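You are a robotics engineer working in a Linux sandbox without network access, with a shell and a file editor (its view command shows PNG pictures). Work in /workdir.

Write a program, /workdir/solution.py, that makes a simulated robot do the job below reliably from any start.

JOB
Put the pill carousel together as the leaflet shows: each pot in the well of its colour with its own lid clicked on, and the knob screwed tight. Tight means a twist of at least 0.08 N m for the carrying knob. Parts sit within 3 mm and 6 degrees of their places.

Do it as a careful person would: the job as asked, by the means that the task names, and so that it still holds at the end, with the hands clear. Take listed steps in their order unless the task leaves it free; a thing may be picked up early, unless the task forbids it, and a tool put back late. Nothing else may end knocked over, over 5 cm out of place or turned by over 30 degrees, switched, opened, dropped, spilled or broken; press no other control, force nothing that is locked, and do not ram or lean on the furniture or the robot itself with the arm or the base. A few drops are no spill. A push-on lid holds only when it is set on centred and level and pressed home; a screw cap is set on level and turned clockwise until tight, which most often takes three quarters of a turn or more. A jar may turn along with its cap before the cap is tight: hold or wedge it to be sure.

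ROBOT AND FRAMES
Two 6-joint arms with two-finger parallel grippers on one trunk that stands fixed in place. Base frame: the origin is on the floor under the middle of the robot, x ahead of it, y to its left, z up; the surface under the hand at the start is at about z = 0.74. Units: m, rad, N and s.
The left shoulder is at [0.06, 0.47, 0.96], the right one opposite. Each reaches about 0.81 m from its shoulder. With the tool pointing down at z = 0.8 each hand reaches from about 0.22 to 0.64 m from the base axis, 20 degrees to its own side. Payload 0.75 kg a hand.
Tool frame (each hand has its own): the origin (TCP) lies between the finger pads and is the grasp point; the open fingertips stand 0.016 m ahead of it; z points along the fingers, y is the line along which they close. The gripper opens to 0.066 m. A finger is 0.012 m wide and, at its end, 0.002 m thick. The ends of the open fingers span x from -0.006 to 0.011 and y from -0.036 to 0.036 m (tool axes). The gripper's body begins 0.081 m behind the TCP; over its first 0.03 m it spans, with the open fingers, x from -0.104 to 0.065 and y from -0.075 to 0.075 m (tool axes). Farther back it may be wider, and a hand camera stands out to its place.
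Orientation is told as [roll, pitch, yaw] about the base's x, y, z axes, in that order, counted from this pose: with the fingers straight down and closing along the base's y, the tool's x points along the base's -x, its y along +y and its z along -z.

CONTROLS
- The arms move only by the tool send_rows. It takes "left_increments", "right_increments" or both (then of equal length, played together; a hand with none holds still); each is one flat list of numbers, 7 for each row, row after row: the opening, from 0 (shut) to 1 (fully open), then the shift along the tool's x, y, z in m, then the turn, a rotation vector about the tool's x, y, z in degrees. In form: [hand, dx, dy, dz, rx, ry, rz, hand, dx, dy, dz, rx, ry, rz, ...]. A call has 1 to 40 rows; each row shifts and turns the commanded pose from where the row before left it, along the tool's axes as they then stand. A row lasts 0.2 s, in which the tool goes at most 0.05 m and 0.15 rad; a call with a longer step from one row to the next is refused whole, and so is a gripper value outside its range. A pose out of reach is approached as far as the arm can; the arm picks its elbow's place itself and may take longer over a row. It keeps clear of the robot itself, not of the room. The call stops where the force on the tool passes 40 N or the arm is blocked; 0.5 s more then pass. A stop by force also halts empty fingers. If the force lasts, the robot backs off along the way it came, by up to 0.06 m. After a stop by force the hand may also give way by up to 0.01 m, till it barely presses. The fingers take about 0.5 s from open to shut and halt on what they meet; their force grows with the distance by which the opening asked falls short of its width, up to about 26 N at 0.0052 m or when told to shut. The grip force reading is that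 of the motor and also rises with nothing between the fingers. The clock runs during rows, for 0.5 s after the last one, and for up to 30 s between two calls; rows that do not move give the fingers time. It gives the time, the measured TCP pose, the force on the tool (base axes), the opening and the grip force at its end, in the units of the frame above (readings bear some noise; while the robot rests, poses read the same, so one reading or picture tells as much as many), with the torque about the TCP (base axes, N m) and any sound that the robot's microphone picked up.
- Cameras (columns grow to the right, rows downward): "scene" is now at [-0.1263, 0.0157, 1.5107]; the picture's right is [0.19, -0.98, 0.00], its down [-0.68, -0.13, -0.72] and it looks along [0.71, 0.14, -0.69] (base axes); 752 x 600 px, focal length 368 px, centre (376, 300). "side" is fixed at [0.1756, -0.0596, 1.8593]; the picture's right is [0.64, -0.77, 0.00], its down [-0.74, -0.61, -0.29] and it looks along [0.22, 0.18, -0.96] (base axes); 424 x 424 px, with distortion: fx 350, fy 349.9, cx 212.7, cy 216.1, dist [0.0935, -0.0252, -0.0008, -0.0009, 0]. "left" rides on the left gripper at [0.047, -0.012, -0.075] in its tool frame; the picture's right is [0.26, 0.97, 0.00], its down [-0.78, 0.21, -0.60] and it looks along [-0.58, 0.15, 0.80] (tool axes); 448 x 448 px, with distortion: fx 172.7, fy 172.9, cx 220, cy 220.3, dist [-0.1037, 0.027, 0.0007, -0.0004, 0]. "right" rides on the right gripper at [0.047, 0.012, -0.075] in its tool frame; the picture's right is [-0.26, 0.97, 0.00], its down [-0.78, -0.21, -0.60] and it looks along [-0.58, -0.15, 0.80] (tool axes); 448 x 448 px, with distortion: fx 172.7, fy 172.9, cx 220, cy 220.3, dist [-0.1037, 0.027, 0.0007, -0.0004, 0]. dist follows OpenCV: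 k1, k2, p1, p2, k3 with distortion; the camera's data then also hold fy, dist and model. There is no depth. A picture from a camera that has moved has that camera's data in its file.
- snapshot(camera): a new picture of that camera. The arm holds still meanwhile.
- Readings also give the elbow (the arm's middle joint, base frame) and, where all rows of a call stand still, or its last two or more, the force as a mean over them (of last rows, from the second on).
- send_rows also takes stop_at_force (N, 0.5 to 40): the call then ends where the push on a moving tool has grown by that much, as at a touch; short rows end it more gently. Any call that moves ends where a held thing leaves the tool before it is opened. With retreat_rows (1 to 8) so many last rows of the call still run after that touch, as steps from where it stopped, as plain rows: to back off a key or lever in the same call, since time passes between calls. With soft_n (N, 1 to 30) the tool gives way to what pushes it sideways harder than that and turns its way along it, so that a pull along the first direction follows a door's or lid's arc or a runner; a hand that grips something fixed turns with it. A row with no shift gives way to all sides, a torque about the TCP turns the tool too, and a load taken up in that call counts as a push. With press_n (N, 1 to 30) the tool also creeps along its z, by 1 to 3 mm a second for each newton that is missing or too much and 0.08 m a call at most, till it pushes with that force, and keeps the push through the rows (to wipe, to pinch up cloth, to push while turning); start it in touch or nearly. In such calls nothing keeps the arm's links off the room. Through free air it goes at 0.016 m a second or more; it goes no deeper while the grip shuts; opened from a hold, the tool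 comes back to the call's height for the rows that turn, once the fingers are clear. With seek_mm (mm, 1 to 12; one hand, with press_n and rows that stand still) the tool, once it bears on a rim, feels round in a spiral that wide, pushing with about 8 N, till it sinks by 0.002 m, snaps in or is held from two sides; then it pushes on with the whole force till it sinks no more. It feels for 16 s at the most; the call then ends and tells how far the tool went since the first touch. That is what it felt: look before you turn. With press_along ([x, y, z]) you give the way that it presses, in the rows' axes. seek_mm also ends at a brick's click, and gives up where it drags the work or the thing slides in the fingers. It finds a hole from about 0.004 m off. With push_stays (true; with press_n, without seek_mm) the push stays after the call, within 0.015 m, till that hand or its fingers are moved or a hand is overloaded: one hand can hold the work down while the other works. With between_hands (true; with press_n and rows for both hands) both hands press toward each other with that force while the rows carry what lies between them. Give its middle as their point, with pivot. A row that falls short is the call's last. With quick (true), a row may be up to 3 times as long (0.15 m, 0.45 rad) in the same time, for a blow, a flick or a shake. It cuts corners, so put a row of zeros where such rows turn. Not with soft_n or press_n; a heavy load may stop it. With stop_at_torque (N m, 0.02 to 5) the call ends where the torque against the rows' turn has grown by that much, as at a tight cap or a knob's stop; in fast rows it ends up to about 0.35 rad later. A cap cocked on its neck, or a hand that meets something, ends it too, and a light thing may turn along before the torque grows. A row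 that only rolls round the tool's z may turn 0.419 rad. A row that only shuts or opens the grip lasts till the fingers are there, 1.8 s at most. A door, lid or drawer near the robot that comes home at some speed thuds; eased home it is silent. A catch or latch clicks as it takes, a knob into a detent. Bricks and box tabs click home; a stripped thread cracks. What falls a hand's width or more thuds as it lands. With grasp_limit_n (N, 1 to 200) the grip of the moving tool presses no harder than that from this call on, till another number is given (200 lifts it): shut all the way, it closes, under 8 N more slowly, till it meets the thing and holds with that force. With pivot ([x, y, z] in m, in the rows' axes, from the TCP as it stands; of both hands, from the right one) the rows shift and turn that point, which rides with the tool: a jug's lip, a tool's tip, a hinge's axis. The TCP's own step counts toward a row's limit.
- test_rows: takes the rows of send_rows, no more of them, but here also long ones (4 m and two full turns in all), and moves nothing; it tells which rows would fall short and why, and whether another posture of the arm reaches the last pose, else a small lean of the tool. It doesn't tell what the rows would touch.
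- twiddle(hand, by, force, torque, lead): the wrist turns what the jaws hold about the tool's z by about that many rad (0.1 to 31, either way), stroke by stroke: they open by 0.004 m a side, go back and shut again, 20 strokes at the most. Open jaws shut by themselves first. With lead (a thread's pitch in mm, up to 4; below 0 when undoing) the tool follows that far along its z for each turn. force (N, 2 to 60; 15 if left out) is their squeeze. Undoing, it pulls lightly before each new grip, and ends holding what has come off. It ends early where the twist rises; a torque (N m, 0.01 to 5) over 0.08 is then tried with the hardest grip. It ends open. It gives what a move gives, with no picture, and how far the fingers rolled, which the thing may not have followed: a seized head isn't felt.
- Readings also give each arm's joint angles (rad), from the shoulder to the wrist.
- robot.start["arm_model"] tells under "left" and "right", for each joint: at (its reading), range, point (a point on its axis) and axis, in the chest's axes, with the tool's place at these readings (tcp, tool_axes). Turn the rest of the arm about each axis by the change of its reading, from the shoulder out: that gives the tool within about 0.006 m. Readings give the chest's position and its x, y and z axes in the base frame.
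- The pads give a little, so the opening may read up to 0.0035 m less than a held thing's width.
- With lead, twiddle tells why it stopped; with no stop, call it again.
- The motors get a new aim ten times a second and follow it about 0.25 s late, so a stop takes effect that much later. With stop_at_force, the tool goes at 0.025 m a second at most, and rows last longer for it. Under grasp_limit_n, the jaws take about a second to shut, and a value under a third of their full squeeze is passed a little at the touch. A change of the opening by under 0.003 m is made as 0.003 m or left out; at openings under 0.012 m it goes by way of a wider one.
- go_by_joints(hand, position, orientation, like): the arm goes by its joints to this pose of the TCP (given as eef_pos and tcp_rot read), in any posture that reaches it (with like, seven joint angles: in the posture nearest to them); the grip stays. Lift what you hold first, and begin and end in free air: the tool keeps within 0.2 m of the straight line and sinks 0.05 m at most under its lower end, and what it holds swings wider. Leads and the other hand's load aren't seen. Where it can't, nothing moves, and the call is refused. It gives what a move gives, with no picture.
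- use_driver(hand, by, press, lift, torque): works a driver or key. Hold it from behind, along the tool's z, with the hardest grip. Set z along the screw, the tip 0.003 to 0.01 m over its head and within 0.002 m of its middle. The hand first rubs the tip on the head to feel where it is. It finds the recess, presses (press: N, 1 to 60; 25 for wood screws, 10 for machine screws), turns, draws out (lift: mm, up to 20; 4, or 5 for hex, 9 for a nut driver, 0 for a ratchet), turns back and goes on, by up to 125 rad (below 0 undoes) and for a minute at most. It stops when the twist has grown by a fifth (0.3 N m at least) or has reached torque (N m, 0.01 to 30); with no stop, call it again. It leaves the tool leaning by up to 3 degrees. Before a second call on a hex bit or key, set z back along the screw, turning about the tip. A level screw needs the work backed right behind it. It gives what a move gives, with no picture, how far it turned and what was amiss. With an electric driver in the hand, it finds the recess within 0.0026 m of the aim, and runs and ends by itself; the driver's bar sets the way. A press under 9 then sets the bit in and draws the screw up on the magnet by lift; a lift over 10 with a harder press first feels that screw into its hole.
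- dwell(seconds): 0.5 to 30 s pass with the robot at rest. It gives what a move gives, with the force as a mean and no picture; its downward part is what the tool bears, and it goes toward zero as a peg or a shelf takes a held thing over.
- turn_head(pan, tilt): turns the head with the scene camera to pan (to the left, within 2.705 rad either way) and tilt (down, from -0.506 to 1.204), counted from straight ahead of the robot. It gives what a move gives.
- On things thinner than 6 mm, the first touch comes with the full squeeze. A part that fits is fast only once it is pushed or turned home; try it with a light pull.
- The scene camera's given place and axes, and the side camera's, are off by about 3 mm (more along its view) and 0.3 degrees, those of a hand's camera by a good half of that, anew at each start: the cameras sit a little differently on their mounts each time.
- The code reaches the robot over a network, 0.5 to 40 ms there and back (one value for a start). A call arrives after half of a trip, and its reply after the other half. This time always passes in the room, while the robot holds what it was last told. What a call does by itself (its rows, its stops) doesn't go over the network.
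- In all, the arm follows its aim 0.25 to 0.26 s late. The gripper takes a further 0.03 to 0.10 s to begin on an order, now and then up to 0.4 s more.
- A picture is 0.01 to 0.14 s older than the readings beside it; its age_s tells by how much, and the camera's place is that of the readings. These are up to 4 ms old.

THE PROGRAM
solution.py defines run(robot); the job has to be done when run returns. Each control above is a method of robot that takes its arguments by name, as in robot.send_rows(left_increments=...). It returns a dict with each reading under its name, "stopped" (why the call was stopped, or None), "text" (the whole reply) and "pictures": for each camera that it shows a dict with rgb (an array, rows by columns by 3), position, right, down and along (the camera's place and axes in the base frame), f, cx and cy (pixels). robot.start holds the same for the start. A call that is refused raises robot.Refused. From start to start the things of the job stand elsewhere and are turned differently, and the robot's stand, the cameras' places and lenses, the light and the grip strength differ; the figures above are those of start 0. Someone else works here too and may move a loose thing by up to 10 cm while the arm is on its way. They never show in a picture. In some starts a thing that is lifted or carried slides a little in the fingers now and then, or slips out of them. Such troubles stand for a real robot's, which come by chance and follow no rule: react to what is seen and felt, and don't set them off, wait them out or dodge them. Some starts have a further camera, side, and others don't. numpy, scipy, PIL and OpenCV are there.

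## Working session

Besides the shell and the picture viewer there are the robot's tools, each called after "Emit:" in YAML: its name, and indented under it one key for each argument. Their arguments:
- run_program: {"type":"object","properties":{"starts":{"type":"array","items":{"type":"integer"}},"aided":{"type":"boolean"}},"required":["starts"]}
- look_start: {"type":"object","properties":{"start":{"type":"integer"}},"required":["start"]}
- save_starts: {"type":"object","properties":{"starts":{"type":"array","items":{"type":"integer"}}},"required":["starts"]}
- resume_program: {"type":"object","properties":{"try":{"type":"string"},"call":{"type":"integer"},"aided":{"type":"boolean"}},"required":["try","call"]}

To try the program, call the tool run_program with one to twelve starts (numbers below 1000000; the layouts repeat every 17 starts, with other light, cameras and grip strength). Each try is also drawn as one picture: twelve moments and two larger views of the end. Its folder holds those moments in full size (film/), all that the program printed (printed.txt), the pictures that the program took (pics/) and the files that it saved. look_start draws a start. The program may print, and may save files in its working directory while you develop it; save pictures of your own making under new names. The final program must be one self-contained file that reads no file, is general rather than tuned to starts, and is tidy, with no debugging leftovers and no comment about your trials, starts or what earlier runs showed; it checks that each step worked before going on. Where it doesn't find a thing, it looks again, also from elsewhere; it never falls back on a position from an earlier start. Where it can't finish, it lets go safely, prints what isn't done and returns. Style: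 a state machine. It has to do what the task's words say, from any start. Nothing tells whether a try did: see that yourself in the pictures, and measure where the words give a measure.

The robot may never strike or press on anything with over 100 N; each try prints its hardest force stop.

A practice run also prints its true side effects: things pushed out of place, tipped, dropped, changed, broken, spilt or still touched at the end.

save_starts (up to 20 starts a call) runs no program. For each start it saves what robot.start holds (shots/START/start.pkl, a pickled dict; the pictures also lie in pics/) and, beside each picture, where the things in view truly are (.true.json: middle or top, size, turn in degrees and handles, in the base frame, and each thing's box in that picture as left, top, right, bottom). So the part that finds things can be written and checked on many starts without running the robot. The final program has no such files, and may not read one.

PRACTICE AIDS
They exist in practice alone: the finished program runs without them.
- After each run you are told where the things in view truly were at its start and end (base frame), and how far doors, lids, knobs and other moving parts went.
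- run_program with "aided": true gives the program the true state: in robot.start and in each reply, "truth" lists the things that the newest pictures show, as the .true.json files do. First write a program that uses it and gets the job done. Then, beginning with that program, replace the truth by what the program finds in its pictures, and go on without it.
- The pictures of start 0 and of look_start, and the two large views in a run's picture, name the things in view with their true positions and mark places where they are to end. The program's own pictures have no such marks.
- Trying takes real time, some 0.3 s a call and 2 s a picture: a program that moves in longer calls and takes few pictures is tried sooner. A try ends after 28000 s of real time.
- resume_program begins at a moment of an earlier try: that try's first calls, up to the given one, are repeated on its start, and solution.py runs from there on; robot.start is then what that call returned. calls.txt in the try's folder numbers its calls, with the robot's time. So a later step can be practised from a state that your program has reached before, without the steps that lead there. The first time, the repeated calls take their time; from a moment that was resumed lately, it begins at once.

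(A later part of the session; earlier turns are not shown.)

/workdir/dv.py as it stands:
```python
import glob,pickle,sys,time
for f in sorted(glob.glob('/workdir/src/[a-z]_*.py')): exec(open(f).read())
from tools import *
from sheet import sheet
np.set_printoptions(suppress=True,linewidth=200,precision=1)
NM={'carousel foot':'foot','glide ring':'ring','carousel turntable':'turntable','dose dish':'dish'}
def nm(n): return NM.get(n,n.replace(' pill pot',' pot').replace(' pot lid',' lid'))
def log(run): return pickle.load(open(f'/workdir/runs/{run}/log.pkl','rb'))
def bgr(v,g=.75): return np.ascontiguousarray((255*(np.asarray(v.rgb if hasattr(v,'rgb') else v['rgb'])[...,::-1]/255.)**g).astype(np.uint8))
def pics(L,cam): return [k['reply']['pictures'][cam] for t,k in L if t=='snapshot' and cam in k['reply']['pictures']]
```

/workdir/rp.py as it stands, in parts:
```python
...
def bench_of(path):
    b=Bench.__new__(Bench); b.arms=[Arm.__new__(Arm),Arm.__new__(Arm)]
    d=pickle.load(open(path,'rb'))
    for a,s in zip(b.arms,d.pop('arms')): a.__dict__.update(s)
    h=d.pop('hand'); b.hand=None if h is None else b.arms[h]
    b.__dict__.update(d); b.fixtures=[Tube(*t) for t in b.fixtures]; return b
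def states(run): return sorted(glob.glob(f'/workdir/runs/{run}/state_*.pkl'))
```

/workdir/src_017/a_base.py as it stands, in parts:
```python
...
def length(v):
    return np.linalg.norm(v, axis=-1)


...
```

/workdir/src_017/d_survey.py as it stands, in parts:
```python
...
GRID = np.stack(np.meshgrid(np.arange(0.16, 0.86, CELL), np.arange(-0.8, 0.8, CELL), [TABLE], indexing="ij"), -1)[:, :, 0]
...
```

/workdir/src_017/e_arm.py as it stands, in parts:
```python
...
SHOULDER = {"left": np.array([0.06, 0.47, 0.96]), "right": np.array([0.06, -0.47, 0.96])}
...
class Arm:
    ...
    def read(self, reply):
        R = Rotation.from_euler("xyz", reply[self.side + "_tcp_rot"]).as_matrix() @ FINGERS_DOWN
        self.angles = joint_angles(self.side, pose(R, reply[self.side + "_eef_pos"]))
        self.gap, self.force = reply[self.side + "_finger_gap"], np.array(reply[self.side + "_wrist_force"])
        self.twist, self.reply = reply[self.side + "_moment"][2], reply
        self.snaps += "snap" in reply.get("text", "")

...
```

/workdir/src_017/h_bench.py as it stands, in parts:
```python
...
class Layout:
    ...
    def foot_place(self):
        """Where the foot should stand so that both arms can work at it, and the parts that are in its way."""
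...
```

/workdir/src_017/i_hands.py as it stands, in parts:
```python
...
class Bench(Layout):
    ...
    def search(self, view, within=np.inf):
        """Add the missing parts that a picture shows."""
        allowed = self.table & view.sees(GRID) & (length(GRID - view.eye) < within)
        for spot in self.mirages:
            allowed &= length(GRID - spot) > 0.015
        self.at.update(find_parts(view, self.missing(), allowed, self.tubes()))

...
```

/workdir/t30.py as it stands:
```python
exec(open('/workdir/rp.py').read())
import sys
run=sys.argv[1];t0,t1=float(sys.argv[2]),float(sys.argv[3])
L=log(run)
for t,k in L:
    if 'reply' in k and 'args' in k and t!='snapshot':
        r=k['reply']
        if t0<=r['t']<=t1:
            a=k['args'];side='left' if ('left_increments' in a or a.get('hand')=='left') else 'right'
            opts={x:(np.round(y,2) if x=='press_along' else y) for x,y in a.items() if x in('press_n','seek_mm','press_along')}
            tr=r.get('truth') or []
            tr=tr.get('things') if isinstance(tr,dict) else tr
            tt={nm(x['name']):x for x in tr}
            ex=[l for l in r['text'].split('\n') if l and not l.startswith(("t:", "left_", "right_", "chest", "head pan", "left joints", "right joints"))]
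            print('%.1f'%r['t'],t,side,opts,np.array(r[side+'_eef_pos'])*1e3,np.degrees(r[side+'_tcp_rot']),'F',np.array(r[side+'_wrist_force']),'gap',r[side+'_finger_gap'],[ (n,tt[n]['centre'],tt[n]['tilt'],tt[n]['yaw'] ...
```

View /tmp/a.png

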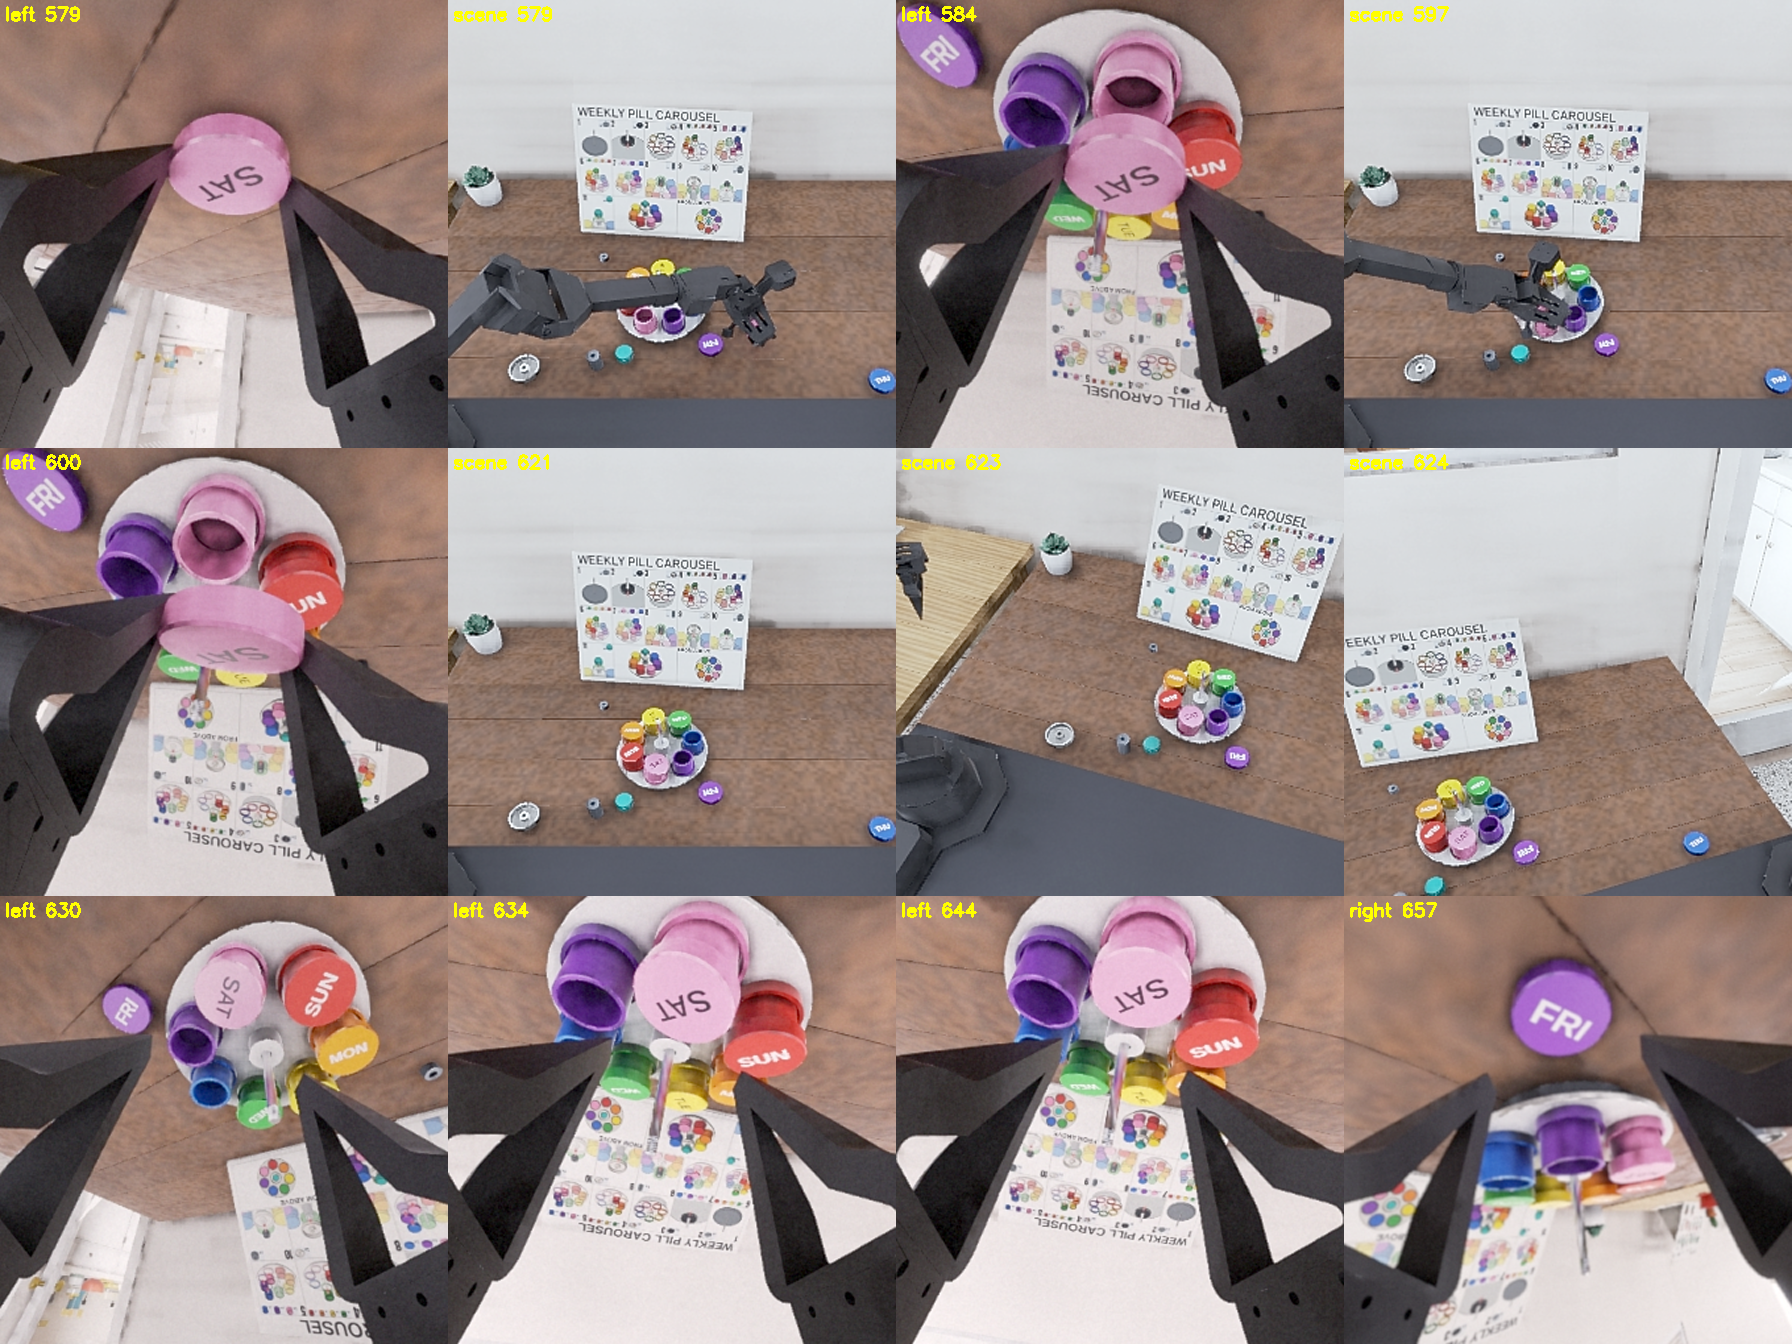

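```bash
cd /workdir; for r in runs/015_* runs/017_*; do awk -v r=${r#runs/} '/=== fit/{name=$4" "$5} /\] hover/{h=$0; sub(/.*hover/,"",h)} /\] down/{d=$0; sub(/.*down/,"",d)} /\] sought/{s=$0; sub(/.*sought/,"",s); sub(/T\[.*/,"",s); print r, name, "H" h, "D" d, "S" s}' $r/dev.txt; done | cut -c1-190; echo; cat runs/01[57]_*/dev.txt | grep -c "\] hover"
```

```text
015_start10 ring  H [ 0.49 -0.61  3.48] D [ 5.48 -0.53  1.31] [ 3.6 -3.1 15. ] S [ -1.38  -0.61 -21.59] 
015_start12 ring  H [ 0.26 -0.19  2.93] D [5.32 0.25 0.45] [ 3.1 -4.2 14.8] S [ -0.     0.55 -11.06] 
015_start2 pink lid H [ 0.8  -0.93  3.66] D [ 2.5  -1.06  0.8 ] [-2.5 -2.9 11.5] S [ 1.31 -1.2  -4.76]  
015_start3 short column H [2.1  0.34 3.91] D [2.83 0.52 1.  ] [-2.7  3.7 16.6] S [  0.59  -0.8  -23.81] 
015_start4 ring  H [ 0.25 -0.64  3.65] D [ 3.52 -0.54  0.33] [-4.7  5.8 13.4] S [  1.67   1.45 -11.79] 
015_start4 green lid H [-0.53 -2.1   3.94] D [-0.53 -0.7  -2.65] [-4.3 -7.   8.6] S [-2.11  0.07 -8.67]  
015_start6 ring  H [-0.06 -0.96  3.25] D [ 4.09 -0.71  0.9 ] [ 0.5 -0.7 15.3] S [ 1.84 10.65  1.12] 
015_start6 ring  H [-0.1  -0.76  3.86] D [ 4.66 -0.5   0.99] [ 1.1 -1.1 16. ] S [4.81 9.75 1.24] 
015_start6 red lid H [-0.76  0.32  1.82] D [ 1.05 -0.82 -2.88] [-3.  -4.4  7.8] S [ 0.67 -1.55 -7.75] 
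015_start6 red lid H [-6.49  6.79 14.95] D [-3.83  4.78  3.24] [-19.  -17.8   4.1] S [-1.86  6.03 -1.49] 
015_start7 orange lid H [1.75 1.59 3.73] D [ 2.32  1.37 -2.39] [-0.8 -1.5  8.7] S [-1.   -0.93 -7.63] 
017_start11 knob  H [ 0.   -0.64  2.78] D [-0.17  0.83 -2.73] [ 2.6 -4.3 11.2] S [ 0.98  6.95 -3.02]  
017_start14 ring  H [-0.8  -0.72  1.59] D [ 3.84 -0.02  0.42] [ 3.  -2.7 15.1] S [ -0.71  -1.93 -11.23] 
017_start14 orange pot H [-1.26  0.3   1.73] D [ 3.47 -3.67 -0.25] [-12.6 -16.5   8.6] S [ 2.07 -5.09 -7.99] 
017_start14 pink lid H [0.45 0.83 3.76] D [ 1.81 -0.95 -2.79] [-2.1  1.7  8.6] S [-1.1  -2.06 -9.8 ]  
017_start14 short column H [-0.41  0.37  2.51] D [ 1.27  0.59 -0.  ] [ 4.6 -4.  17.2] S [  0.43  -1.23 -24.79] 
017_start15 ring  H [1.73 0.07 5.81] D [ 4.47 -0.09  1.55] [ 2.3 -1.5 17. ] S [ -1.26   0.45 -10.26] 
017_start15 yellow lid H [ 0.3  -0.2   3.62] D [ 3.36 -1.32 -2.03] [-7.9 -7.6  5.9] S [-1.08 -2.13 -6.71] 
017_start15 purple lid H [0.53 0.46 4.24] D [ 1.82  1.68 -2.75] [-3.2 -3.1  8.5] S [  4.76 -11.84  -6.36]  
017_start15 blue lid H [ 2.46 -0.61  6.18] D [ 3.54 -0.99 -2.26] [1.5 1.4 8.2] S [ 2.77  0.44 -6.75]  
017_start16 red lid H [-0.43  0.4   3.42] D [ 2.03 -0.6  -2.94] [-2.  -2.3  9.3] S [ 1.96 -3.03 -8.43] 
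017_start21 orange lid H [0.16 0.53 2.82] D [ 1.28 -2.07 -2.19] [-0.2 -1.4  6.6] S [ 2.43 -2.3  -7.69] 
017_start21 dish  H [-0.34  0.27  1.06] D [ 3.2  -0.37 -0.56] [ 1.1 -0.1 11.9] S [  2.54   0.96 -39.01] 
017_start27 ring  H [0.47 0.41 3.32] D [4.99 0.44 1.61] [ 2.9 -2.8 17.2] S [ -1.89  -0.03 -75.75] 
017_start27 purple pot H [-0.82  0.37  2.32] D [ 2.84 -4.43 -2.27] [-1.8 -1.9  6.8] S [ 2.02 -3.08 -8.58] 
017_start6 ring  H [ 0.4  -0.12  3.55] D [ 4.14 -0.13  0.5 ] [ 2.2 -0.8 14.3] S [9.18 7.54 0.42] 
017_start6 red lid H [0.07 0.72 3.74] D [ 1.69 -1.3  -2.93] [ 0.7 -0.1  7.4] S [ 3.05 -2.63 -7.34] 
017_start6 red lid H [-9.89 17.38 26.67] D [-10.88  14.66   1.17] [-3.6 -3.6  4.8] S [-10.47  15.3   -3.4 ] 
017_start9 ring  H [ 1.52 -0.67  4.7 ] D [2.78 0.26 0.34] [ 0.2 -0.6 12.2] S [ -0.05   0.7  -10.31] 
017_start9 orange lid H [0.51 0.07 3.88] D [ 1.31  1.18 -2.52] [0.3 0.4 7.7] S [ 0.07 -3.66 -9.21] 
017_start9 knob  H [-0.86 -0.63  3.57] D [ 1.78 -1.46  1.62] [-4.1  5.3 13.5] S [ 0.47  0.42 -2.69]  
017_start9 knob  H [-0.52  0.18  3.63] D [ 0.67  0.8  -2.53] [ 4.4 -5.1 11.4] S [-1.69  6.37 -2.59]  

441
```

```bash
cd /workdir; for s in 16 20 5; do echo "== $s"; grep "===\|Setback" runs/017_start$s/dev.txt | grep "pick\|dial\|drag\|Setb\|survey\|park\|search\|retake\|measure" | sed 's/ === / /' | tr '\n' ';' | cut -c1-2600; echo; done
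```

```text
== 16
[1.5] survey None;[57.0] survey None;[67.9] drag_foot None;[87.9] drag_foot None;[101.7] drag_foot None;[113.2] drag_foot None;[124.6] drag_foot None;[137.0] drag_foot None;[148.8] drag_foot None;[160.1] drag_foot None;[171.7] drag_foot None;[183.2] drag_foot None;[194.8] drag_foot None;[206.3] drag_foot None;[218.2] drag_foot None;[230.2] drag_foot None;[244.2] drag_foot None;[256.8] drag_foot None;[268.3] drag_foot None;[280.5] drag_foot None;[292.3] drag_foot None;[303.8] drag_foot None;[316.0] drag_foot None;[327.9] drag_foot None;[339.7] drag_foot None;[351.8] drag_foot None;[362.9] drag_foot None;[374.0] drag_foot None;[385.1] pick ring;[411.9] pick turntable;[439.9] dial green pot;[462.4] pick green pot;[493.1] pick yellow pot;[520.1] pick orange pot;[558.5] dial red pot;[591.5] pick red pot;[617.1] pick pink pot;[644.3] pick purple pot;[670.9] pick blue pot;[697.0] pick green lid;[730.9] pick yellow lid;[758.4] pick orange lid;[784.4] pick red lid;[828.3] pick pink lid;[854.1] pick purple lid;[882.1] pick blue lid;[912.4] pick long column;[944.1] pick dish;[969.2] pick short column;[992.0] pick knob;[1011.5] park_part knob;[1020.3] pick knob;

== 20
[1.5] survey None;[56.5] survey None;[67.0] pick ring;[82.7] park_part ring;[90.9] pick dish;[107.7] park_part dish;[114.2] drag_foot dish;[141.3] pick ring;[165.6] measure_foot turntable;[177.9] pick turntable;[190.9] !! Setback the left arm: stopped in row 4 (left hand): the held thing left the tool; the commanded pose is now the measured one;[195.1] survey turntable;[200.4] measure_foot turntable;[207.4] pick turntable;[233.8] pick green pot;[260.0] pick yellow pot;[283.2] pick orange pot;[309.9] pick red pot;[315.4] !! Setback the red pot is not where it was;[319.7] survey red pot;[326.4] pick red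 pot;[358.8] pick pink pot;[385.8] pick purple pot;[414.4] pick blue pot;[439.4] pick green lid;[473.9] pick yellow lid;[501.7] pick orange lid;[531.7] pick red lid;[563.4] pick pink lid;[597.3] pick purple lid;[628.4] pick blue lid;[653.9] pick long column;[677.6] pick dish;[706.3] pick short column;[731.2] pick knob;[747.9] park_part knob;[755.0] pick knob;[934.4] !! Setback the left arm: out of reach;[938.6] survey knob;

== 5
[1.5] survey None;[56.4] survey None;[67.2] pick long column;[78.6] park_part long column;[86.9] drag_foot long column;[103.4] drag_foot long column;[114.3] pick ring;[138.7] pick turntable;[163.5] dial green pot;[183.3] pick green pot;[211.2] dial yellow pot;[226.5] pick yellow pot;[250.9] dial orange pot;[278.1] pick orange pot;[302.2] pick red pot;[318.8] park_part red pot;[329.8] dial red pot;[352.4] pick red pot;[375.7] pick pink pot;[396.9] pick purple pot;[424.9] pick blue pot;[451.8] pick green lid;[478.3] dial yellow lid;[502.5] pick yellow lid;[536.6] pick orange lid;[565.3] pick red lid;[594.1] pick pink lid;[622.8] !! Setback the pink lid is not at its place;[626.9] survey pink lid;[637.4] search pink lid;[645.0] pick purple lid;[674.6] pick blue lid;[700.1] pick long column;[731.7] pick dish;[755.5] pick short column;[778.5] pick knob;
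```

```bash
cd /workdir; sed -n 1,60p runs/017_start16/dev.txt | cut -c1-170; grep -n -B12 -A12 "out of reach" runs/017_start20/dev.txt | cut -c1-250 | tail -45
```

```text
[0.0] === start None
[1.5] === survey None
[57.0] === survey None
[67.9]   new place foot [-1.33  1.08 -0.   -0.   -0.    0.  ]
[67.9] === plan None
[67.9] STATE 29 None
[67.9] === drag_foot None
[75.3] locate foot q 1.00 [ 1.77 -1.32 -1.44 -0.44  0.95  0.  ] z 0.7386
[79.3] grasp miss [-0.57 -0.54 -0.29  2.92 -2.29 -1.99]
[87.9] locate foot q 1.00 [ 0.27 -0.29 -1.28 -1.31  0.33 -0.  ] z 0.7387
[87.9] === plan None
[87.9] STATE 39 None
[87.9] === drag_foot None
[89.5] locate foot q 1.00 [-0.41 -0.23 -0.26 -0.5   0.71  0.  ] z 0.7385
[95.3] grasp miss [-0.35 -0.21 -0.15 -0.24 -1.48 -1.7 ]
[101.7] locate foot q 1.00 [-0.7   0.54 -1.35 -0.6   1.15  0.  ] z 0.7387
[101.7] === plan None
[101.7] STATE 51 None
[101.7] === drag_foot None
[103.2] locate foot q 1.00 [ 0.15 -0.17 -0.15 -0.58  0.44 -0.  ] z 0.7385
[106.2] grasp miss [ 0.02  1.11 -0.    6.64  6.    0.19]
[113.2] locate foot q 1.00 [-1.3   1.95 -1.37 -1.46  1.05 -0.  ] z 0.7386
[113.2] === plan None
[113.2] STATE 60 None
[113.2] === drag_foot None
[114.8] locate foot q 1.00 [ 0.04  0.05 -0.38 -0.62  0.75  0.  ] z 0.7383
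[117.8] grasp miss [-1.34 -0.16  0.16  6.51  1.27 -2.7 ]
[124.6] locate foot q 1.00 [-2.49  3.48 -1.28 -0.65  0.81 -0.  ] z 0.7387
[124.6] === plan None
[124.6] STATE 69 None
[124.6] === drag_foot None
[126.1] locate foot q 1.00 [-0.11 -0.48 -0.18 -0.69  0.53  0.  ] z 0.7385
[130.1] grasp miss [-0.08  0.27 -0.86  2.14  0.27  1.18]
[137.0] locate foot q 1.00 [-0.84  1.16 -1.41 -0.51  0.79  0.  ] z 0.7386
[137.0] === plan None
[137.0] STATE 79 None
[137.0] === drag_foot None
[138.6] locate foot q 1.00 [ 0.37 -0.28 -0.23 -0.37  0.4   0.  ] z 0.7384
[141.6] grasp miss [-0.91 -0.23 -0.15  0.56 -0.88 -2.51]
[148.8] locate foot q 1.00 [-0.78  0.69 -1.48 -0.82  0.51  0.  ] z 0.7385
[148.8] === plan None
[148.8] STATE 88 None
[148.8] === drag_foot None
[150.3] locate foot q 0.99 [-0.06  0.02  0.02 -0.51  0.52  0.  ] z 0.7385
[153.4] grasp miss [-0.56 -0.49  0.13 -3.11 -1.15  6.95]
[160.1] locate foot q 1.00 [ 0.08  0.69 -1.58 -0.45  0.71 -0.  ] z 0.7384
[160.1] === plan None
[160.1] STATE 97 None
[160.1] === drag_foot None
[161.7] locate foot q 1.00 [ 0.13  0.32 -0.04 -0.24  0.54  0.  ] z 0.7384
[164.7] grasp miss [-0.74  0.87 -0.43  0.97 -3.03 -0.81]
[171.7] locate foot q 1.00 [-0.43  0.3  -1.44 -0.91  0.49  0.  ] z 0.7386
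[171.7] === plan None
[171.7] STATE 106 None
[171.7] === drag_foot None
[173.2] locate foot q 1.00 [-0.1   0.33  0.03 -0.56  0.56  0.  ] z 0.7386
[176.2] grasp miss [ 1.07 -0.29 -0.32  4.22  4.24 -0.36]
[183.2] locate foot q 1.00 [ 0.66 -0.86 -1.67 -1.03  1.31 -0.  ] z 0.7383
[183.2] === plan None
[183.2] STATE 115 None
498-[911.4] rolled 2.58 0.07 0.035 free -5.2
499-[912.5] rolled 2.74 0.04 0.035 free -5.8
500-[912.5] === regrip knob
501-[917.4] knob q 0.71 [ -2.54   1.12 119.71] T[0.374, 0.053, 0.778]/0/-179.0
502-[919.7] === screw knob
503-[922.9] rolled -2.16 0.01 0.0339 free -4.0
504-[925.2] rolled -1.56 -0.01 0.0339 free -4.6
505-[927.5] rolled -0.98 0.05 0.0339 free -5.2
506-[930.5]    >> send_rows stopped in row 9 (left hand): the torque grew by the amount asked; the commanded pose is now the measured one ['stopped in row 9 (left hand): the torque grew by the amount asked; the commanded pose is now the measured one'
507-[931.2] rolled -0.49 0.0 0.0339 free -5.7
508-[932.3] tight 0.35 [  0.     0.   119.26]
509-[932.3] === release knob
510:[933.7]    >> send_rows None ["left hand out of reach, approached as far as the arm can: row 1 (row 1: the arm can't take that pose from this posture; short by 0.0 m and 0.052 rad)"]
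511:[934.4] !! Setback the left arm: out of reach
512-[934.4] === recover knob
513-[937.1] === start knob
514-[938.6] === survey knob
515-[944.1] carousel from the head 0.94 [   0.28    0.97   -0.      0.      0.   -293.55]
516-[944.1]   new place foot [   0.28    0.97   -0.      0.      0.   -293.55]
517-[944.1] === plan knob
518-[944.1] STATE 542 knob
519-[944.1] === stop knob
```

```bash
cd /workdir; for n in ring turntable "long column" dish "short column" knob; do echo "== $n"; for r in runs/015_* runs/017_*; do awk -v r=${r#runs/} -v want="$n" '/stance/{st=$3" "$5} /=== fit/{name=$4; if($5!="")name=name" "$5} /\] hover/{h=$0; sub(/.*hover/,"",h)} /\] down/{d=$0; sub(/.*down/,"",d); sub(/\].*/,"]",d); if(name==want) print substr(r,3,1) substr(r,10), st, "H" h, "D" d}' $r/dev.txt; done | paste - - | column -t -s$'\t' | cut -c1-170; done
```

```text
== ring
== turntable
== long column
== dish
== short column
== knobbash: column: command not found
bash: column: command not found
bash: column: command not found
bash: column: command not found
bash: column: command not found
bash: column: command not found
```

```bash
cd /workdir; cat > t33.py <<'E'
import re,sys,glob,collections,numpy as np
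np.set_printoptions(suppress=True,precision=1,linewidth=200)
D=collections.defaultdict(list)
for f in sorted(sum([glob.glob(f'runs/{a}_*/dev.txt') for a in sys.argv[1:]],[])):
    for l in open(f):
        if 'stance' in l: st=l.split()[2],float(l.split()[4])
        m=re.search(r'=== fit (.*)',l)
        if m: name=m.group(1).split()[-1] if m.group(1).endswith(('pot','lid')) else m.group(1)
        m=re.search(r'\] hover \[(.*?)\]',l)
        if m: h=np.array(m.group(1).split(),float)
        m=re.search(r'\] down \[(.*?)\]',l)
        if m:
            d=np.array(m.group(1).split(),float); D[name].append((f[5:-8],st,h,d))
for n,v in D.items():
    H=np.array([x[2] for x in v]);Dn=np.array([x[3] for x in v]);ok=Dn[:,2]<-3
    print(n,len(v),'ok',ok.sum(),'H',np.median(H,0),H.std(0),'D',np.median(Dn[ok],0),Dn[ok].std(0))
    if n in('ring','knob'):
        for x in v: print('   ',*x)
E
python3 t33.py 015 017; python3 - <<'E'
exec(open('/workdir/rp.py').read())
np.set_printoptions(precision=4)
for p in states('017_start16')[:8]+states('017_start16')[24:28]:
    b=bench_of(p);s,bl=b.foot_place();print(b.centre,s,bl,[length((b.centre-SHOULDER[x])[:2]).round(4) for x in SHOULDER],GRID[b.table][:,0].min())
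E
```

```text
ring 26 ok 16 H [-0.  -0.1  3.4] [0.8 0.4 1.1] D [-0.7  0.3 -9.9] [0.6 0.5 0.9]
    015_start0 ('left', 0.1) [0.7 0.2 4.7] [ -1.3   0.5 -10.5]
    015_start1 ('left', 0.2) [0.2 0.4 2.5] [ -1.1  -0.1 -10. ]
    015_start10 ('left', 0.1) [ 0.5 -0.6  3.5] [ 5.5 -0.5  1.3]
    015_start12 ('left', 0.1) [ 0.3 -0.2  2.9] [5.3 0.2 0.5]
    015_start2 ('left', 0.2) [-2.   0.1  1.5] [ -1.1   0.1 -10.2]
    015_start3 ('right', 0.3) [-0.3  0.5  3.5] [ -1.1   0.4 -11.4]
    015_start4 ('left', 0.3) [ 0.2 -0.6  3.6] [ 3.5 -0.5  0.3]
    015_start5 ('left', 0.1) [-0.8 -0.2  2. ] [ -0.7  -0.1 -10. ]
    015_start6 ('left', 0.2) [-0.1 -1.   3.2] [ 4.1 -0.7  0.9]
    015_start6 ('left', 0.2) [-0.1 -0.8  3.9] [ 4.7 -0.5  1. ]
    015_start6 ('left', 0.2) [ 0.3 -0.2  2.9] [ 0.6  1.2 -8.2]
    015_start7 ('left', 0.2) [0.2 0.2 3.8] [-0.   1.4 -8.7]
    015_start8 ('left', 0.2) [-0.   0.2  4.4] [-0.7  0.3 -9.7]
    017_start11 ('left', 0.2) [-0.6 -0.   2.5] [ -0.5   0.2 -10.2]
    017_start13 ('left', 0.3) [-1.7  0.9  1.8] [-0.2  0.5 -9.5]
    017_start14 ('left', 0.2) [-0.8 -0.7  1.6] [ 3.8 -0.   0.4]
    017_start15 ('left', 0.2) [1.7 0.1 5.8] [ 4.5 -0.1  1.6]
    017_start16 ('left', 0.1) [-0.1  0.1  3.7] [-0.4 -0.1 -9.8]
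    017_start17 ('left', 0.1) [-0.4 -0.3  3.2] [ -1.   -0.3 -10.5]
    017_start20 ('right', 0.3) [-0.5 -0.2  3.9] [ -0.9   0.2 -11.1]
    017_start21 ('left', 0.6) [-0.  -0.4  4.6] [ 0.7  1.4 -9.2]
    017_start27 ('left', 0.2) [0.5 0.4 3.3] [5.  0.4 1.6]
    017_start5 ('left', 0.1) [-0.9  0.3  1.6] [-0.8  0.2 -9.5]
    017_start6 ('left', 0.2) [ 0.4 -0.1  3.5] [ 4.1 -0.1  0.5]
    017_start6 ('left', 0.2) [-0.4  0.2  2.8] [ 0.6  1.  -8.4]
    017_start9 ('left', 0.2) [ 1.5 -0.7  4.7] [2.8 0.3 0.3]
turntable 23 ok 23 H [-0.6 -0.   2.5] [0.4 0.4 0.9] D [-0.4  0.2 -9.9] [0.5 0.6 1.1]
pot 157 ok 155 H [-0.1 -0.1  3.1] [0.8 0.6 1.1] D [ 0.6  0.1 -7.8] [0.7 0.8 0.8]
lid 153 ok 139 H [-0.1  0.   3.1] [1.6 4.8 2.7] D [ 0.6 -0.3 -7.1] [1.8 4.8 1. ]
long column 20 ok 20 H [-0.2 -0.2  3.3] [0.6 0.5 0.9] D [-0.2  0.2 -9.7] [0.6 0.4 1.3]
dish 20 ok 19 H [-0.3  0.   2.8] [0.6 0.5 1. ] D [ 0.2 -0.  -9.7] [0.5 0.4 0.9]
short column 20 ok 18 H [0.2 0.  3.7] [0.7 0.4 1.2] D [ 0.4  0.  -9.6] [0.7 0.4 1.1]
knob 22 ok 19 H [-0.2 -0.1  2.8] [0.5 0.5 1. ] D [ 0.4  0.1 -3.8] [0.3 0.5 0.3]
    015_start0 ('left', 0.0) [ 1.1 -0.1  5.1] [ 0.5  0.6 -4.1]
    015_start1 ('left', 0.0) [ 0.  -0.3  1.9] [ 0.5  0.6 -3.6]
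    015_start10 ('left', 0.0) [-0.5  0.5  1.5] [-0.  -0.2 -3.8]
    015_start12 ('right', 0.0) [-0.3  0.4  2.4] [ 0.1 -0.  -3.5]
    015_start2 ('left', 0.0) [-0.4 -0.3  2.5] [ 0.3  0.3 -3.4]
    015_start3 ('left', 0.0) [-0.7 -0.2  3.7] [-0.1 -0.6 -3.7]
    015_start4 ('left', 0.0) [ 0.  -0.7  2.4] [ 1.1  0.2 -3.9]
    015_start7 ('left', 0.0) [0.7 0.6 2.3] [ 0.5  0.4 -3.4]
    015_start8 ('left', 0.0) [-0.7 -0.8  3.2] [ 0.3  0.  -3.7]
    017_start11 ('left', 0.0) [ 0.  -0.6  2.8] [-0.2  0.8 -2.7]
    017_start13 ('left', 0.0) [-0.3 -0.1  2.9] [ 0.5  0.2 -3.8]
    017_start14 ('left', 0.0) [ 0.1 -0.5  3.5] [ 0.5 -1.1 -3.1]
    017_start15 ('left', 0.0) [-0.8 -0.   1.7] [ 0.5  0.6 -3.7]
    017_start16 ('left', 0.0) [-0.1  0.6  3.8] [ 0.3 -0.1 -4.3]
    017_start17 ('left', 0.0) [-0.1 -0.5  2.8] [ 0.4  0.2 -3.8]
    017_start20 ('left', 0.0) [-0.4  0.1  2.7] [-0.1 -0.4 -3.9]
    017_start21 ('left', 0.0) [-0.6  0.3  2.7] [ 0.8  1.2 -4.4]
    017_start27 ('left', 0.0) [0.3 0.2 4.5] [-0.1  0.1 -4.1]
    017_start5 ('left', 0.0) [0.9 1.  4.4] [ 0.4  0.1 -3.8]
    017_start9 ('left', 0.0) [-0.9 -0.6  3.6] [ 1.8 -1.5  1.6]
    017_start9 ('left', 0.0) [-0.5  0.2  3.6] [ 0.7  0.8 -2.5]
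    017_start9 ('left', 0.0) [ 0.3 -0.7  4.6] [ 0.9  0.1 -3.4]
[0.4249 0.0178 0.74  ] [0.4   0.032 0.74 ] [] [np.float64(0.5811), np.float64(0.6092)] 0.22400000000000006
[0.4025 0.0332 0.7387] [0.4   0.032 0.74 ] [] [np.float64(0.5551), np.float64(0.6087)] 0.22400000000000006
[0.3931 0.0283 0.7387] [0.4   0.032 0.74 ] [] [np.float64(0.5532), np.float64(0.5994)] 0.22400000000000006
[0.4068 0.0406 0.7386] [0.4   0.032 0.74 ] [] [np.float64(0.552), np.float64(0.6172)] 0.22400000000000006
[0.3915 0.0264 0.7387] [0.4   0.032 0.74 ] [] [np.float64(0.5538), np.float64(0.5969)] 0.22400000000000006
[0.4088 0.0397 0.7386] [0.4   0.032 0.74 ] [] [np.float64(0.554), np.float64(0.6176)] 0.22400000000000006
[0.3915 0.0266 0.7385] [0.4   0.032 0.74 ] [] [np.float64(0.5536), np.float64(0.5971)] 0.22400000000000006
[0.409  0.0381 0.7384] [0.4   0.032 0.74 ] [] [np.float64(0.5553), np.float64(0.6164)] 0.22400000000000006
[0.3952 0.0269 0.7386] [0.4   0.032 0.74 ] [] [np.float64(0.5556), np.float64(0.5994)] 0.22400000000000006
[0.4051 0.0331 0.7384] [0.4   0.032 0.74 ] [] [np.float64(0.5567), np.float64(0.6101)] 0.22400000000000006
[0.399  0.0308 0.7386] [0.399  0.0308 0.7386] [] [np.float64(0.5548), np.float64(0.6047)] 0.22400000000000006
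[0.3987 0.0306 0.7385] [0.3987 0.0306 0.7385] [] [np.float64(0.5548), np.float64(0.6044)] 0.22400000000000006
```

```bash
cd /workdir; grep -n "left the tool\|SLID\|thud" runs/01[1-7]_*/dev.txt | grep -v Setback | cut -c1-220; python3 t30.py 017_start20 183 200 turntable | cut -c1-330; grep -n -B6 -A25 "left the tool" runs/015_start3/dev.txt | cut -c1-200 | head -60
```

```text
runs/012_start1/dev.txt:262:[985.0] !! SLID
runs/012_start3/dev.txt:10:[71.0] !! SLID
runs/012_start6/dev.txt:33:[125.8] !! SLID
runs/014_start0/dev.txt:93:[474.9]    >> send_rows stopped in row 17 (left hand): the held thing left the tool; the commanded pose is now the measured one ['stopped in row 17 (left hand): the held thing left the tool; th
runs/015_start0/dev.txt:141:[338.1] !! SLID
runs/015_start2/dev.txt:100:[279.6] !! SLID
runs/015_start2/dev.txt:255:[535.0] !! SLID
runs/015_start3/dev.txt:120:[274.4] !! SLID
runs/015_start3/dev.txt:230:[440.5]    >> send_rows stopped in row 14 (right hand): the held thing left the tool; the commanded pose is now the measured one ['stopped in row 14 (right hand): the held thing left the tool;
runs/015_start3/dev.txt:264:[494.8] !! SLID
runs/015_start3/dev.txt:285:[528.1] !! SLID
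runs/015_start7/dev.txt:62:[178.8] !! SLID
runs/015_start7/dev.txt:112:[251.7] !! SLID
runs/015_start7/dev.txt:331:[624.3] !! SLID
runs/015_start7/dev.txt:384:[698.6] !! SLID
runs/015_start8/dev.txt:111:[282.6] !! SLID
runs/015_start8/dev.txt:176:[401.2] !! SLID
runs/015_start8/dev.txt:194:[423.6] !! SLID
runs/015_start8/dev.txt:329:[622.9] !! SLID
runs/017_start11/dev.txt:413:[729.0] !! SLID
runs/017_start13/dev.txt:162:[374.5] !! SLID
runs/017_start13/dev.txt:165:[380.9] !! SLID
runs/017_start14/dev.txt:233:[498.3] !! SLID
runs/017_start15/dev.txt:80:[210.4] !! SLID
runs/017_start16/dev.txt:246:[538.2] !! SLID
runs/017_start16/dev.txt:250:[549.2] !! SLID
runs/017_start16/dev.txt:275:[610.5] !! SLID
runs/017_start16/dev.txt:348:[717.1] !! SLID
runs/017_start17/dev.txt:147:[327.0] !! SLID
runs/017_start20/dev.txt:57:[190.2]    >> send_rows stopped in row 4 (left hand): the held thing left the tool; the commanded pose is now the measured one ['stopped in row 4 (left hand): the held thing left the tool; the
runs/017_start20/dev.txt:58:[190.9]    >> go_by_joints stopped (left hand): the held thing left the tool; the commanded pose is now the measured one ['stopped (left hand): the held thing left the tool; the commanded pose
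runs/017_start20/dev.txt:162:[346.5] !! SLID
runs/017_start20/dev.txt:319:[583.0] !! SLID
runs/017_start20/dev.txt:362:[644.7] !! SLID
runs/017_start5/dev.txt:318:[602.0] !! SLID
runs/017_start6/dev.txt:26:[106.8] !! SLID
runs/017_start6/dev.txt:89:[217.2] !! SLID
runs/017_start6/dev.txt:135:[282.4] !! SLID
runs/017_start6/dev.txt:350:[680.9] !! SLID
183.8 send_rows left {} [543.5 205.  761.4] [ -1.2  -8.4 -25.1] F [-3.2  2.4  2.1] gap 0.0479 [('turntable', [0.543, 0.2, 0.754], 0, 113.0)] []
184.8 send_rows left {} [544.6 204.1 762.7] [ -1.1  -8.6 -25.2] F [ 2.6 -1.4 -4.3] gap 0.0479 [('turntable', [0.543, 0.2, 0.754], 0, 113.0)] []
185.7 send_rows left {} [544.8 203.7 763.1] [ -1.1  -8.7 -25.3] F [ 4.1 -2.1 -5.9] gap 0.0479 [('turntable', [0.543, 0.2, 0.754], 0, 113.0)] []
186.7 send_rows left {} [545.1 203.6 763.8] [ -1.1  -8.7 -25.3] F [-1.   0.4 -4.2] gap 0.0479 [('turntable', [0.543, 0.2, 0.754], 0, 113.0)] []
188.0 send_rows left {} [545.1 202.6 765.2] [ -1.3  -8.6 -25.3] F [-2.   1.4 -0.3] gap 0.0311 [('turntable', [0.543, 0.199, 0.755], 0, 113.0)] []
190.2 send_rows left {} [544.6 202.2 785.8] [ -1.3  -8.  -25.4] F [-7.5  4.8  0. ] gap 0.0 [('turntable', [0.542, 0.199, 0.754], 0, 111.0)] ['stopped in row 4 (left hand): the held thing left the tool; ']
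190.9 go_by_joints left {} [544.  202.4 785.7] [ -1.3  -7.8 -25.4] F [-4.4  3.2 -0.5] gap 0.0 [('turntable', [0.542, 0.199, 0.754], 0, 111.0)] ['stopped (left hand): the held thing left the tool; the comma']
192.3 send_rows left {} [544.6 201.9 785.6] [ -1.3  -8.1 -25.4] F [ 2.8 -1.4  0.8] gap 0.008 [('turntable', [0.542, 0.199, 0.754], 0, 111.0)] []
193.6 send_rows left {} [543.2 202.5 812.7] [ -1.4  -7.7 -25.5] F [ 0.  -0.9 -5.7] gap 0.008 [('turntable', [0.542, 0.199, 0.754], 0, 111.0)] []
194.3 go_by_joints left {} [543.3 202.4 813.1] [ -1.4  -7.7 -25.5] F [-0.7  0.8 -1.8] gap 0.008 [('turntable', [0.542, 0.199, 0.754], 0, 111.0)] []
195.1 go_by_joints right {} [ 266.  -578.8 1030.3] [  1.    1.3 -30.8] F [-2.1  0.7  0.2] gap 0.0658 [('turntable', [0.542, 0.199, 0.754], 0, 111.0)] []
224-[426.1] === pick orange lid
225-[426.1] stance right lean 0.5 cost 1.8
226-[432.1] locate orange lid q 1.00 [ 4.53  1.42 -1.55 -0.53  0.95 -0.  ] z 0.7385
227-[433.9] grasp miss [-1.46  0.78 -1.06  4.53  4.12 -0.2 ]
228-[436.5] in hand orange lid q 0.99 [-0.04 -0.13  0.89] slid q 1.00 [ 0.05 -0.06  0.81  2.34 -3.91  0.44] T[0.405, -0.439, 0.766]/0/-173.0
229-[436.5] === fit orange lid
230:[440.5]    >> send_rows stopped in row 14 (right hand): the held thing left the tool; the commanded pose is now the measured one ['stopped in row 14 (right hand): the held thing left the tool; the
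231:[441.2] !! Setback the right arm: stopped in row 14 (right hand): the held thing left the tool; the commanded pose is now the measured one
232-[441.2] === recover orange lid
233-[443.9] === survey orange lid
234-[450.4] carousel from the head 0.8993055555555556 [-2.92 -0.28 -0.   -0.   -0.    7.78]
235-[450.4] === plan orange lid
236-[450.4] STATE 260 orange lid
237-[450.4] === pick orange lid
238-[450.4] stance right lean 0.4 cost 1.8
239-[457.0] locate orange lid q 0.99 [-0.7   2.68 -2.63 -0.51 -0.61 -0.  ] z 0.7374
240-[460.6] grasp miss [-0.22 -0.32 -0.8   1.    1.72  2.92]
241-[463.2] in hand orange lid q 1.00 [ 0.11 -0.27  1.49] slid q 1.00 [ -0.13  -0.66   1.95 -14.11   3.32   2.9 ] T[0.424, -0.13, 0.766]/0/-143.0
242-[463.2] === fit orange lid
243-[465.8] in hand orange lid q 0.75 [ 0. -0. -0.] slid q 0.76 [-0.09 -0.32  0.32 -9.61  2.17  1.31] T[0.371, -0.028, 0.842]/0/-143.0
244-[465.8] locate foot q 0.77 [ 1.16  1.66 -1.05 -1.72 -0.77  4.41] z 0.7392
245-[467.5] hover [ 0.43 -0.44  2.62]
246-[469.0] down [ 0.63 -1.48 -7.26] [-0.2  1.7  5.5]
247-[469.0] === click orange lid
248-[470.3]    >> send_rows None ['heard: snap']
249-[471.1] pressed 14 1 [ 5.03 -0.25 -2.73]
250-[471.1] === turn_on orange lid
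251-[474.3] === release orange lid
252-[476.9] === check orange lid
253-[476.9] locate foot q 0.84 [ 1.38 -1.42  0.73 -2.44 -2.63 63.12] z 0.7400
254-[476.9] seated orange lid q 0.95 [ 0.49  0.56 -0.6  -4.96  7.84 -0.  ] T[0.329, 0.01, 0.801]/0/163.0 T[0.388, 0.039, 0.778]/0/-12.0
255-[476.9] === plan orange lid
256-[476.9] STATE 278 orange lid
```

```bash
cd /workdir; cat >> t33.py <<'E'
for n in('lid','pot'):
    print(n,np.sort([x[3][2] for x in D[n]])[::-1][:60])
E
python3 t33.py 015 017 | tail -6; python3 - <<'E'
exec(open('/workdir/rp.py').read())
np.set_printoptions(precision=3)
for run in('017_start6','017_start14','017_start5','017_start27'):
  for t,k in log(run):
    if t=='send_rows' and k['args'].get('press_n',0)==14:
        side='left' if 'left_increments' in k['args'] else 'right'
        print(run,side,k['reply'][side+'_joint angles'],k['reply'][side+'_moment'])
E
```

```text
    017_start9 ('left', 0.0) [-0.5  0.2  3.6] [ 0.7  0.8 -2.5]
    017_start9 ('left', 0.0) [ 0.3 -0.7  4.6] [ 0.9  0.1 -3.4]
lid [ 3.2  1.2  0.8 -2.  -2.2 -2.3 -2.4 -2.5 -2.6 -2.8 -2.8 -2.9 -2.9 -2.9 -3.  -3.3 -3.3 -3.4 -3.5 -3.7 -4.6 -4.8 -5.5 -5.5 -5.5 -5.8 -6.2 -6.2 -6.2 -6.3 -6.4 -6.5 -6.5 -6.5 -6.5 -6.5 -6.6 -6.6 -6.7
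 -6.7 -6.7 -6.7 -6.7 -6.7 -6.7 -6.7 -6.7 -6.7 -6.7 -6.7 -6.8 -6.8 -6.8 -6.8 -6.8 -6.8 -6.8 -6.8 -6.8 -6.8]
pot [-0.2 -2.3 -3.2 -3.5 -4.2 -5.3 -5.6 -5.9 -6.6 -6.8 -6.8 -6.9 -7.  -7.1 -7.1 -7.1 -7.1 -7.1 -7.2 -7.2 -7.2 -7.2 -7.3 -7.3 -7.3 -7.3 -7.3 -7.4 -7.4 -7.4 -7.4 -7.4 -7.4 -7.4 -7.5 -7.5 -7.5 -7.5 -7.5
 -7.5 -7.5 -7.5 -7.5 -7.5 -7.6 -7.6 -7.6 -7.6 -7.6 -7.6 -7.6 -7.6 -7.6 -7.6 -7.7 -7.7 -7.7 -7.7 -7.7 -7.7]
017_start6 right [0.874, 0.991, 0.0, 0.843, 0.23, 0.925, -0.543] [-0.33, 0.28, 0.14]
017_start6 right [0.878, 0.983, 0.0, 0.862, 0.232, 0.913, -0.52] [-0.3, 0.26, 0.14]
017_start6 right [0.859, 0.929, 0.0, 1.0, 0.34, 0.763, -0.642] [-0.2, 0.18, 0.14]
017_start6 right [0.853, 0.997, 0.0, 0.838, 0.269, 0.897, -0.6] [-0.33, 0.16, 0.13]
017_start6 right [0.771, 1.157, 0.0, 0.506, 0.417, 1.208, -1.203] [-0.16, -0.03, 0.1]
017_start6 right [0.75, 1.216, 0.0, 0.457, 0.433, 1.358, -1.428] [-0.26, -0.05, 0.01]
017_start14 right [0.902, 0.988, 0.0, 0.85, 0.094, 0.923, -0.513] [-0.26, 0.29, 0.05]
017_start14 right [0.89, 0.925, 0.0, 1.019, 0.208, 0.712, -0.592] [-0.2, 0.29, 0.04]
017_start14 right [0.867, 0.941, 0.0, 0.99, 0.246, 0.75, -0.684] [-0.24, 0.29, 0.17]
017_start14 right [0.862, 0.969, 0.0, 0.932, 0.243, 0.808, -0.714] [-0.28, 0.31, 0.15]
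017_start14 right [1.108, 0.981, 0.0, 0.902, -0.433, 0.829, 0.7] [-0.36, 0.19, -0.25]
017_start14 right [0.878, 0.944, 0.0, 0.983, 0.229, 0.757, -0.658] [-0.31, 0.27, 0.15]
017_start5 right [0.967, 1.014, 0.0, 0.785, 0.105, 1.077, -0.384] [-0.3, 0.1, 0.05]
017_start5 right [0.941, 0.937, 0.0, 0.956, 0.208, 0.906, -0.515] [-0.26, 0.24, 0.09]
017_start5 right [0.92, 0.894, 0.0, 1.082, 0.328, 0.752, -0.646] [-0.25, 0.21, 0.17]
017_start5 right [0.908, 0.913, 0.0, 1.037, 0.358, 0.808, -0.747] [-0.16, 0.17, 0.16]
017_start5 right [0.949, 0.937, 0.0, 0.942, 0.175, 0.92, -0.475] [-0.26, 0.33, 0.1]
017_start5 right [0.93, 0.965, 0.0, 0.899, 0.213, 0.944, -0.55] [-0.27, 0.24, 0.13]
017_start5 right [0.895, 0.929, 0.0, 1.009, 0.367, 0.831, -0.775] [-0.17, 0.24, 0.17]
017_start27 right [0.915, 0.873, 0.0, 1.082, 0.209, 0.775, -0.464] [-0.32, 0.21, 0.16]
017_start27 right [0.883, 0.831, 0.0, 1.196, 0.37, 0.644, -0.686] [-0.22, 0.35, 0.21]
017_start27 right [0.908, 0.88, 0.0, 1.061, 0.218, 0.808, -0.508] [-0.32, 0.19, 0.13]
017_start27 right [0.916, 0.862, 0.0, 1.105, 0.215, 0.759, -0.471] [-0.34, 0.35, 0.2]
017_start27 left [0.902, 0.428, 0.0, 1.934, -0.469, 0.459, 0.737] [0.2, 0.05, 0.14]
017_start27 left [0.962, 0.496, 0.0, 1.868, -0.593, 0.541, 1.061] [0.25, 0.06, 0.16]
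017_start27 left [1.075, 0.492, 0.0, 1.909, -1.061, 0.609, 1.698] [0.2, 0.0, 0.26]
017_start27 right [1.042, 0.85, 0.0, 1.122, -0.106, 0.733, 0.304] [-0.5, 0.25, -0.07]
017_start27 right [0.915, 0.808, 0.0, 1.234, 0.29, 0.595, -0.52] [-0.36, 0.37, 0.19]
```

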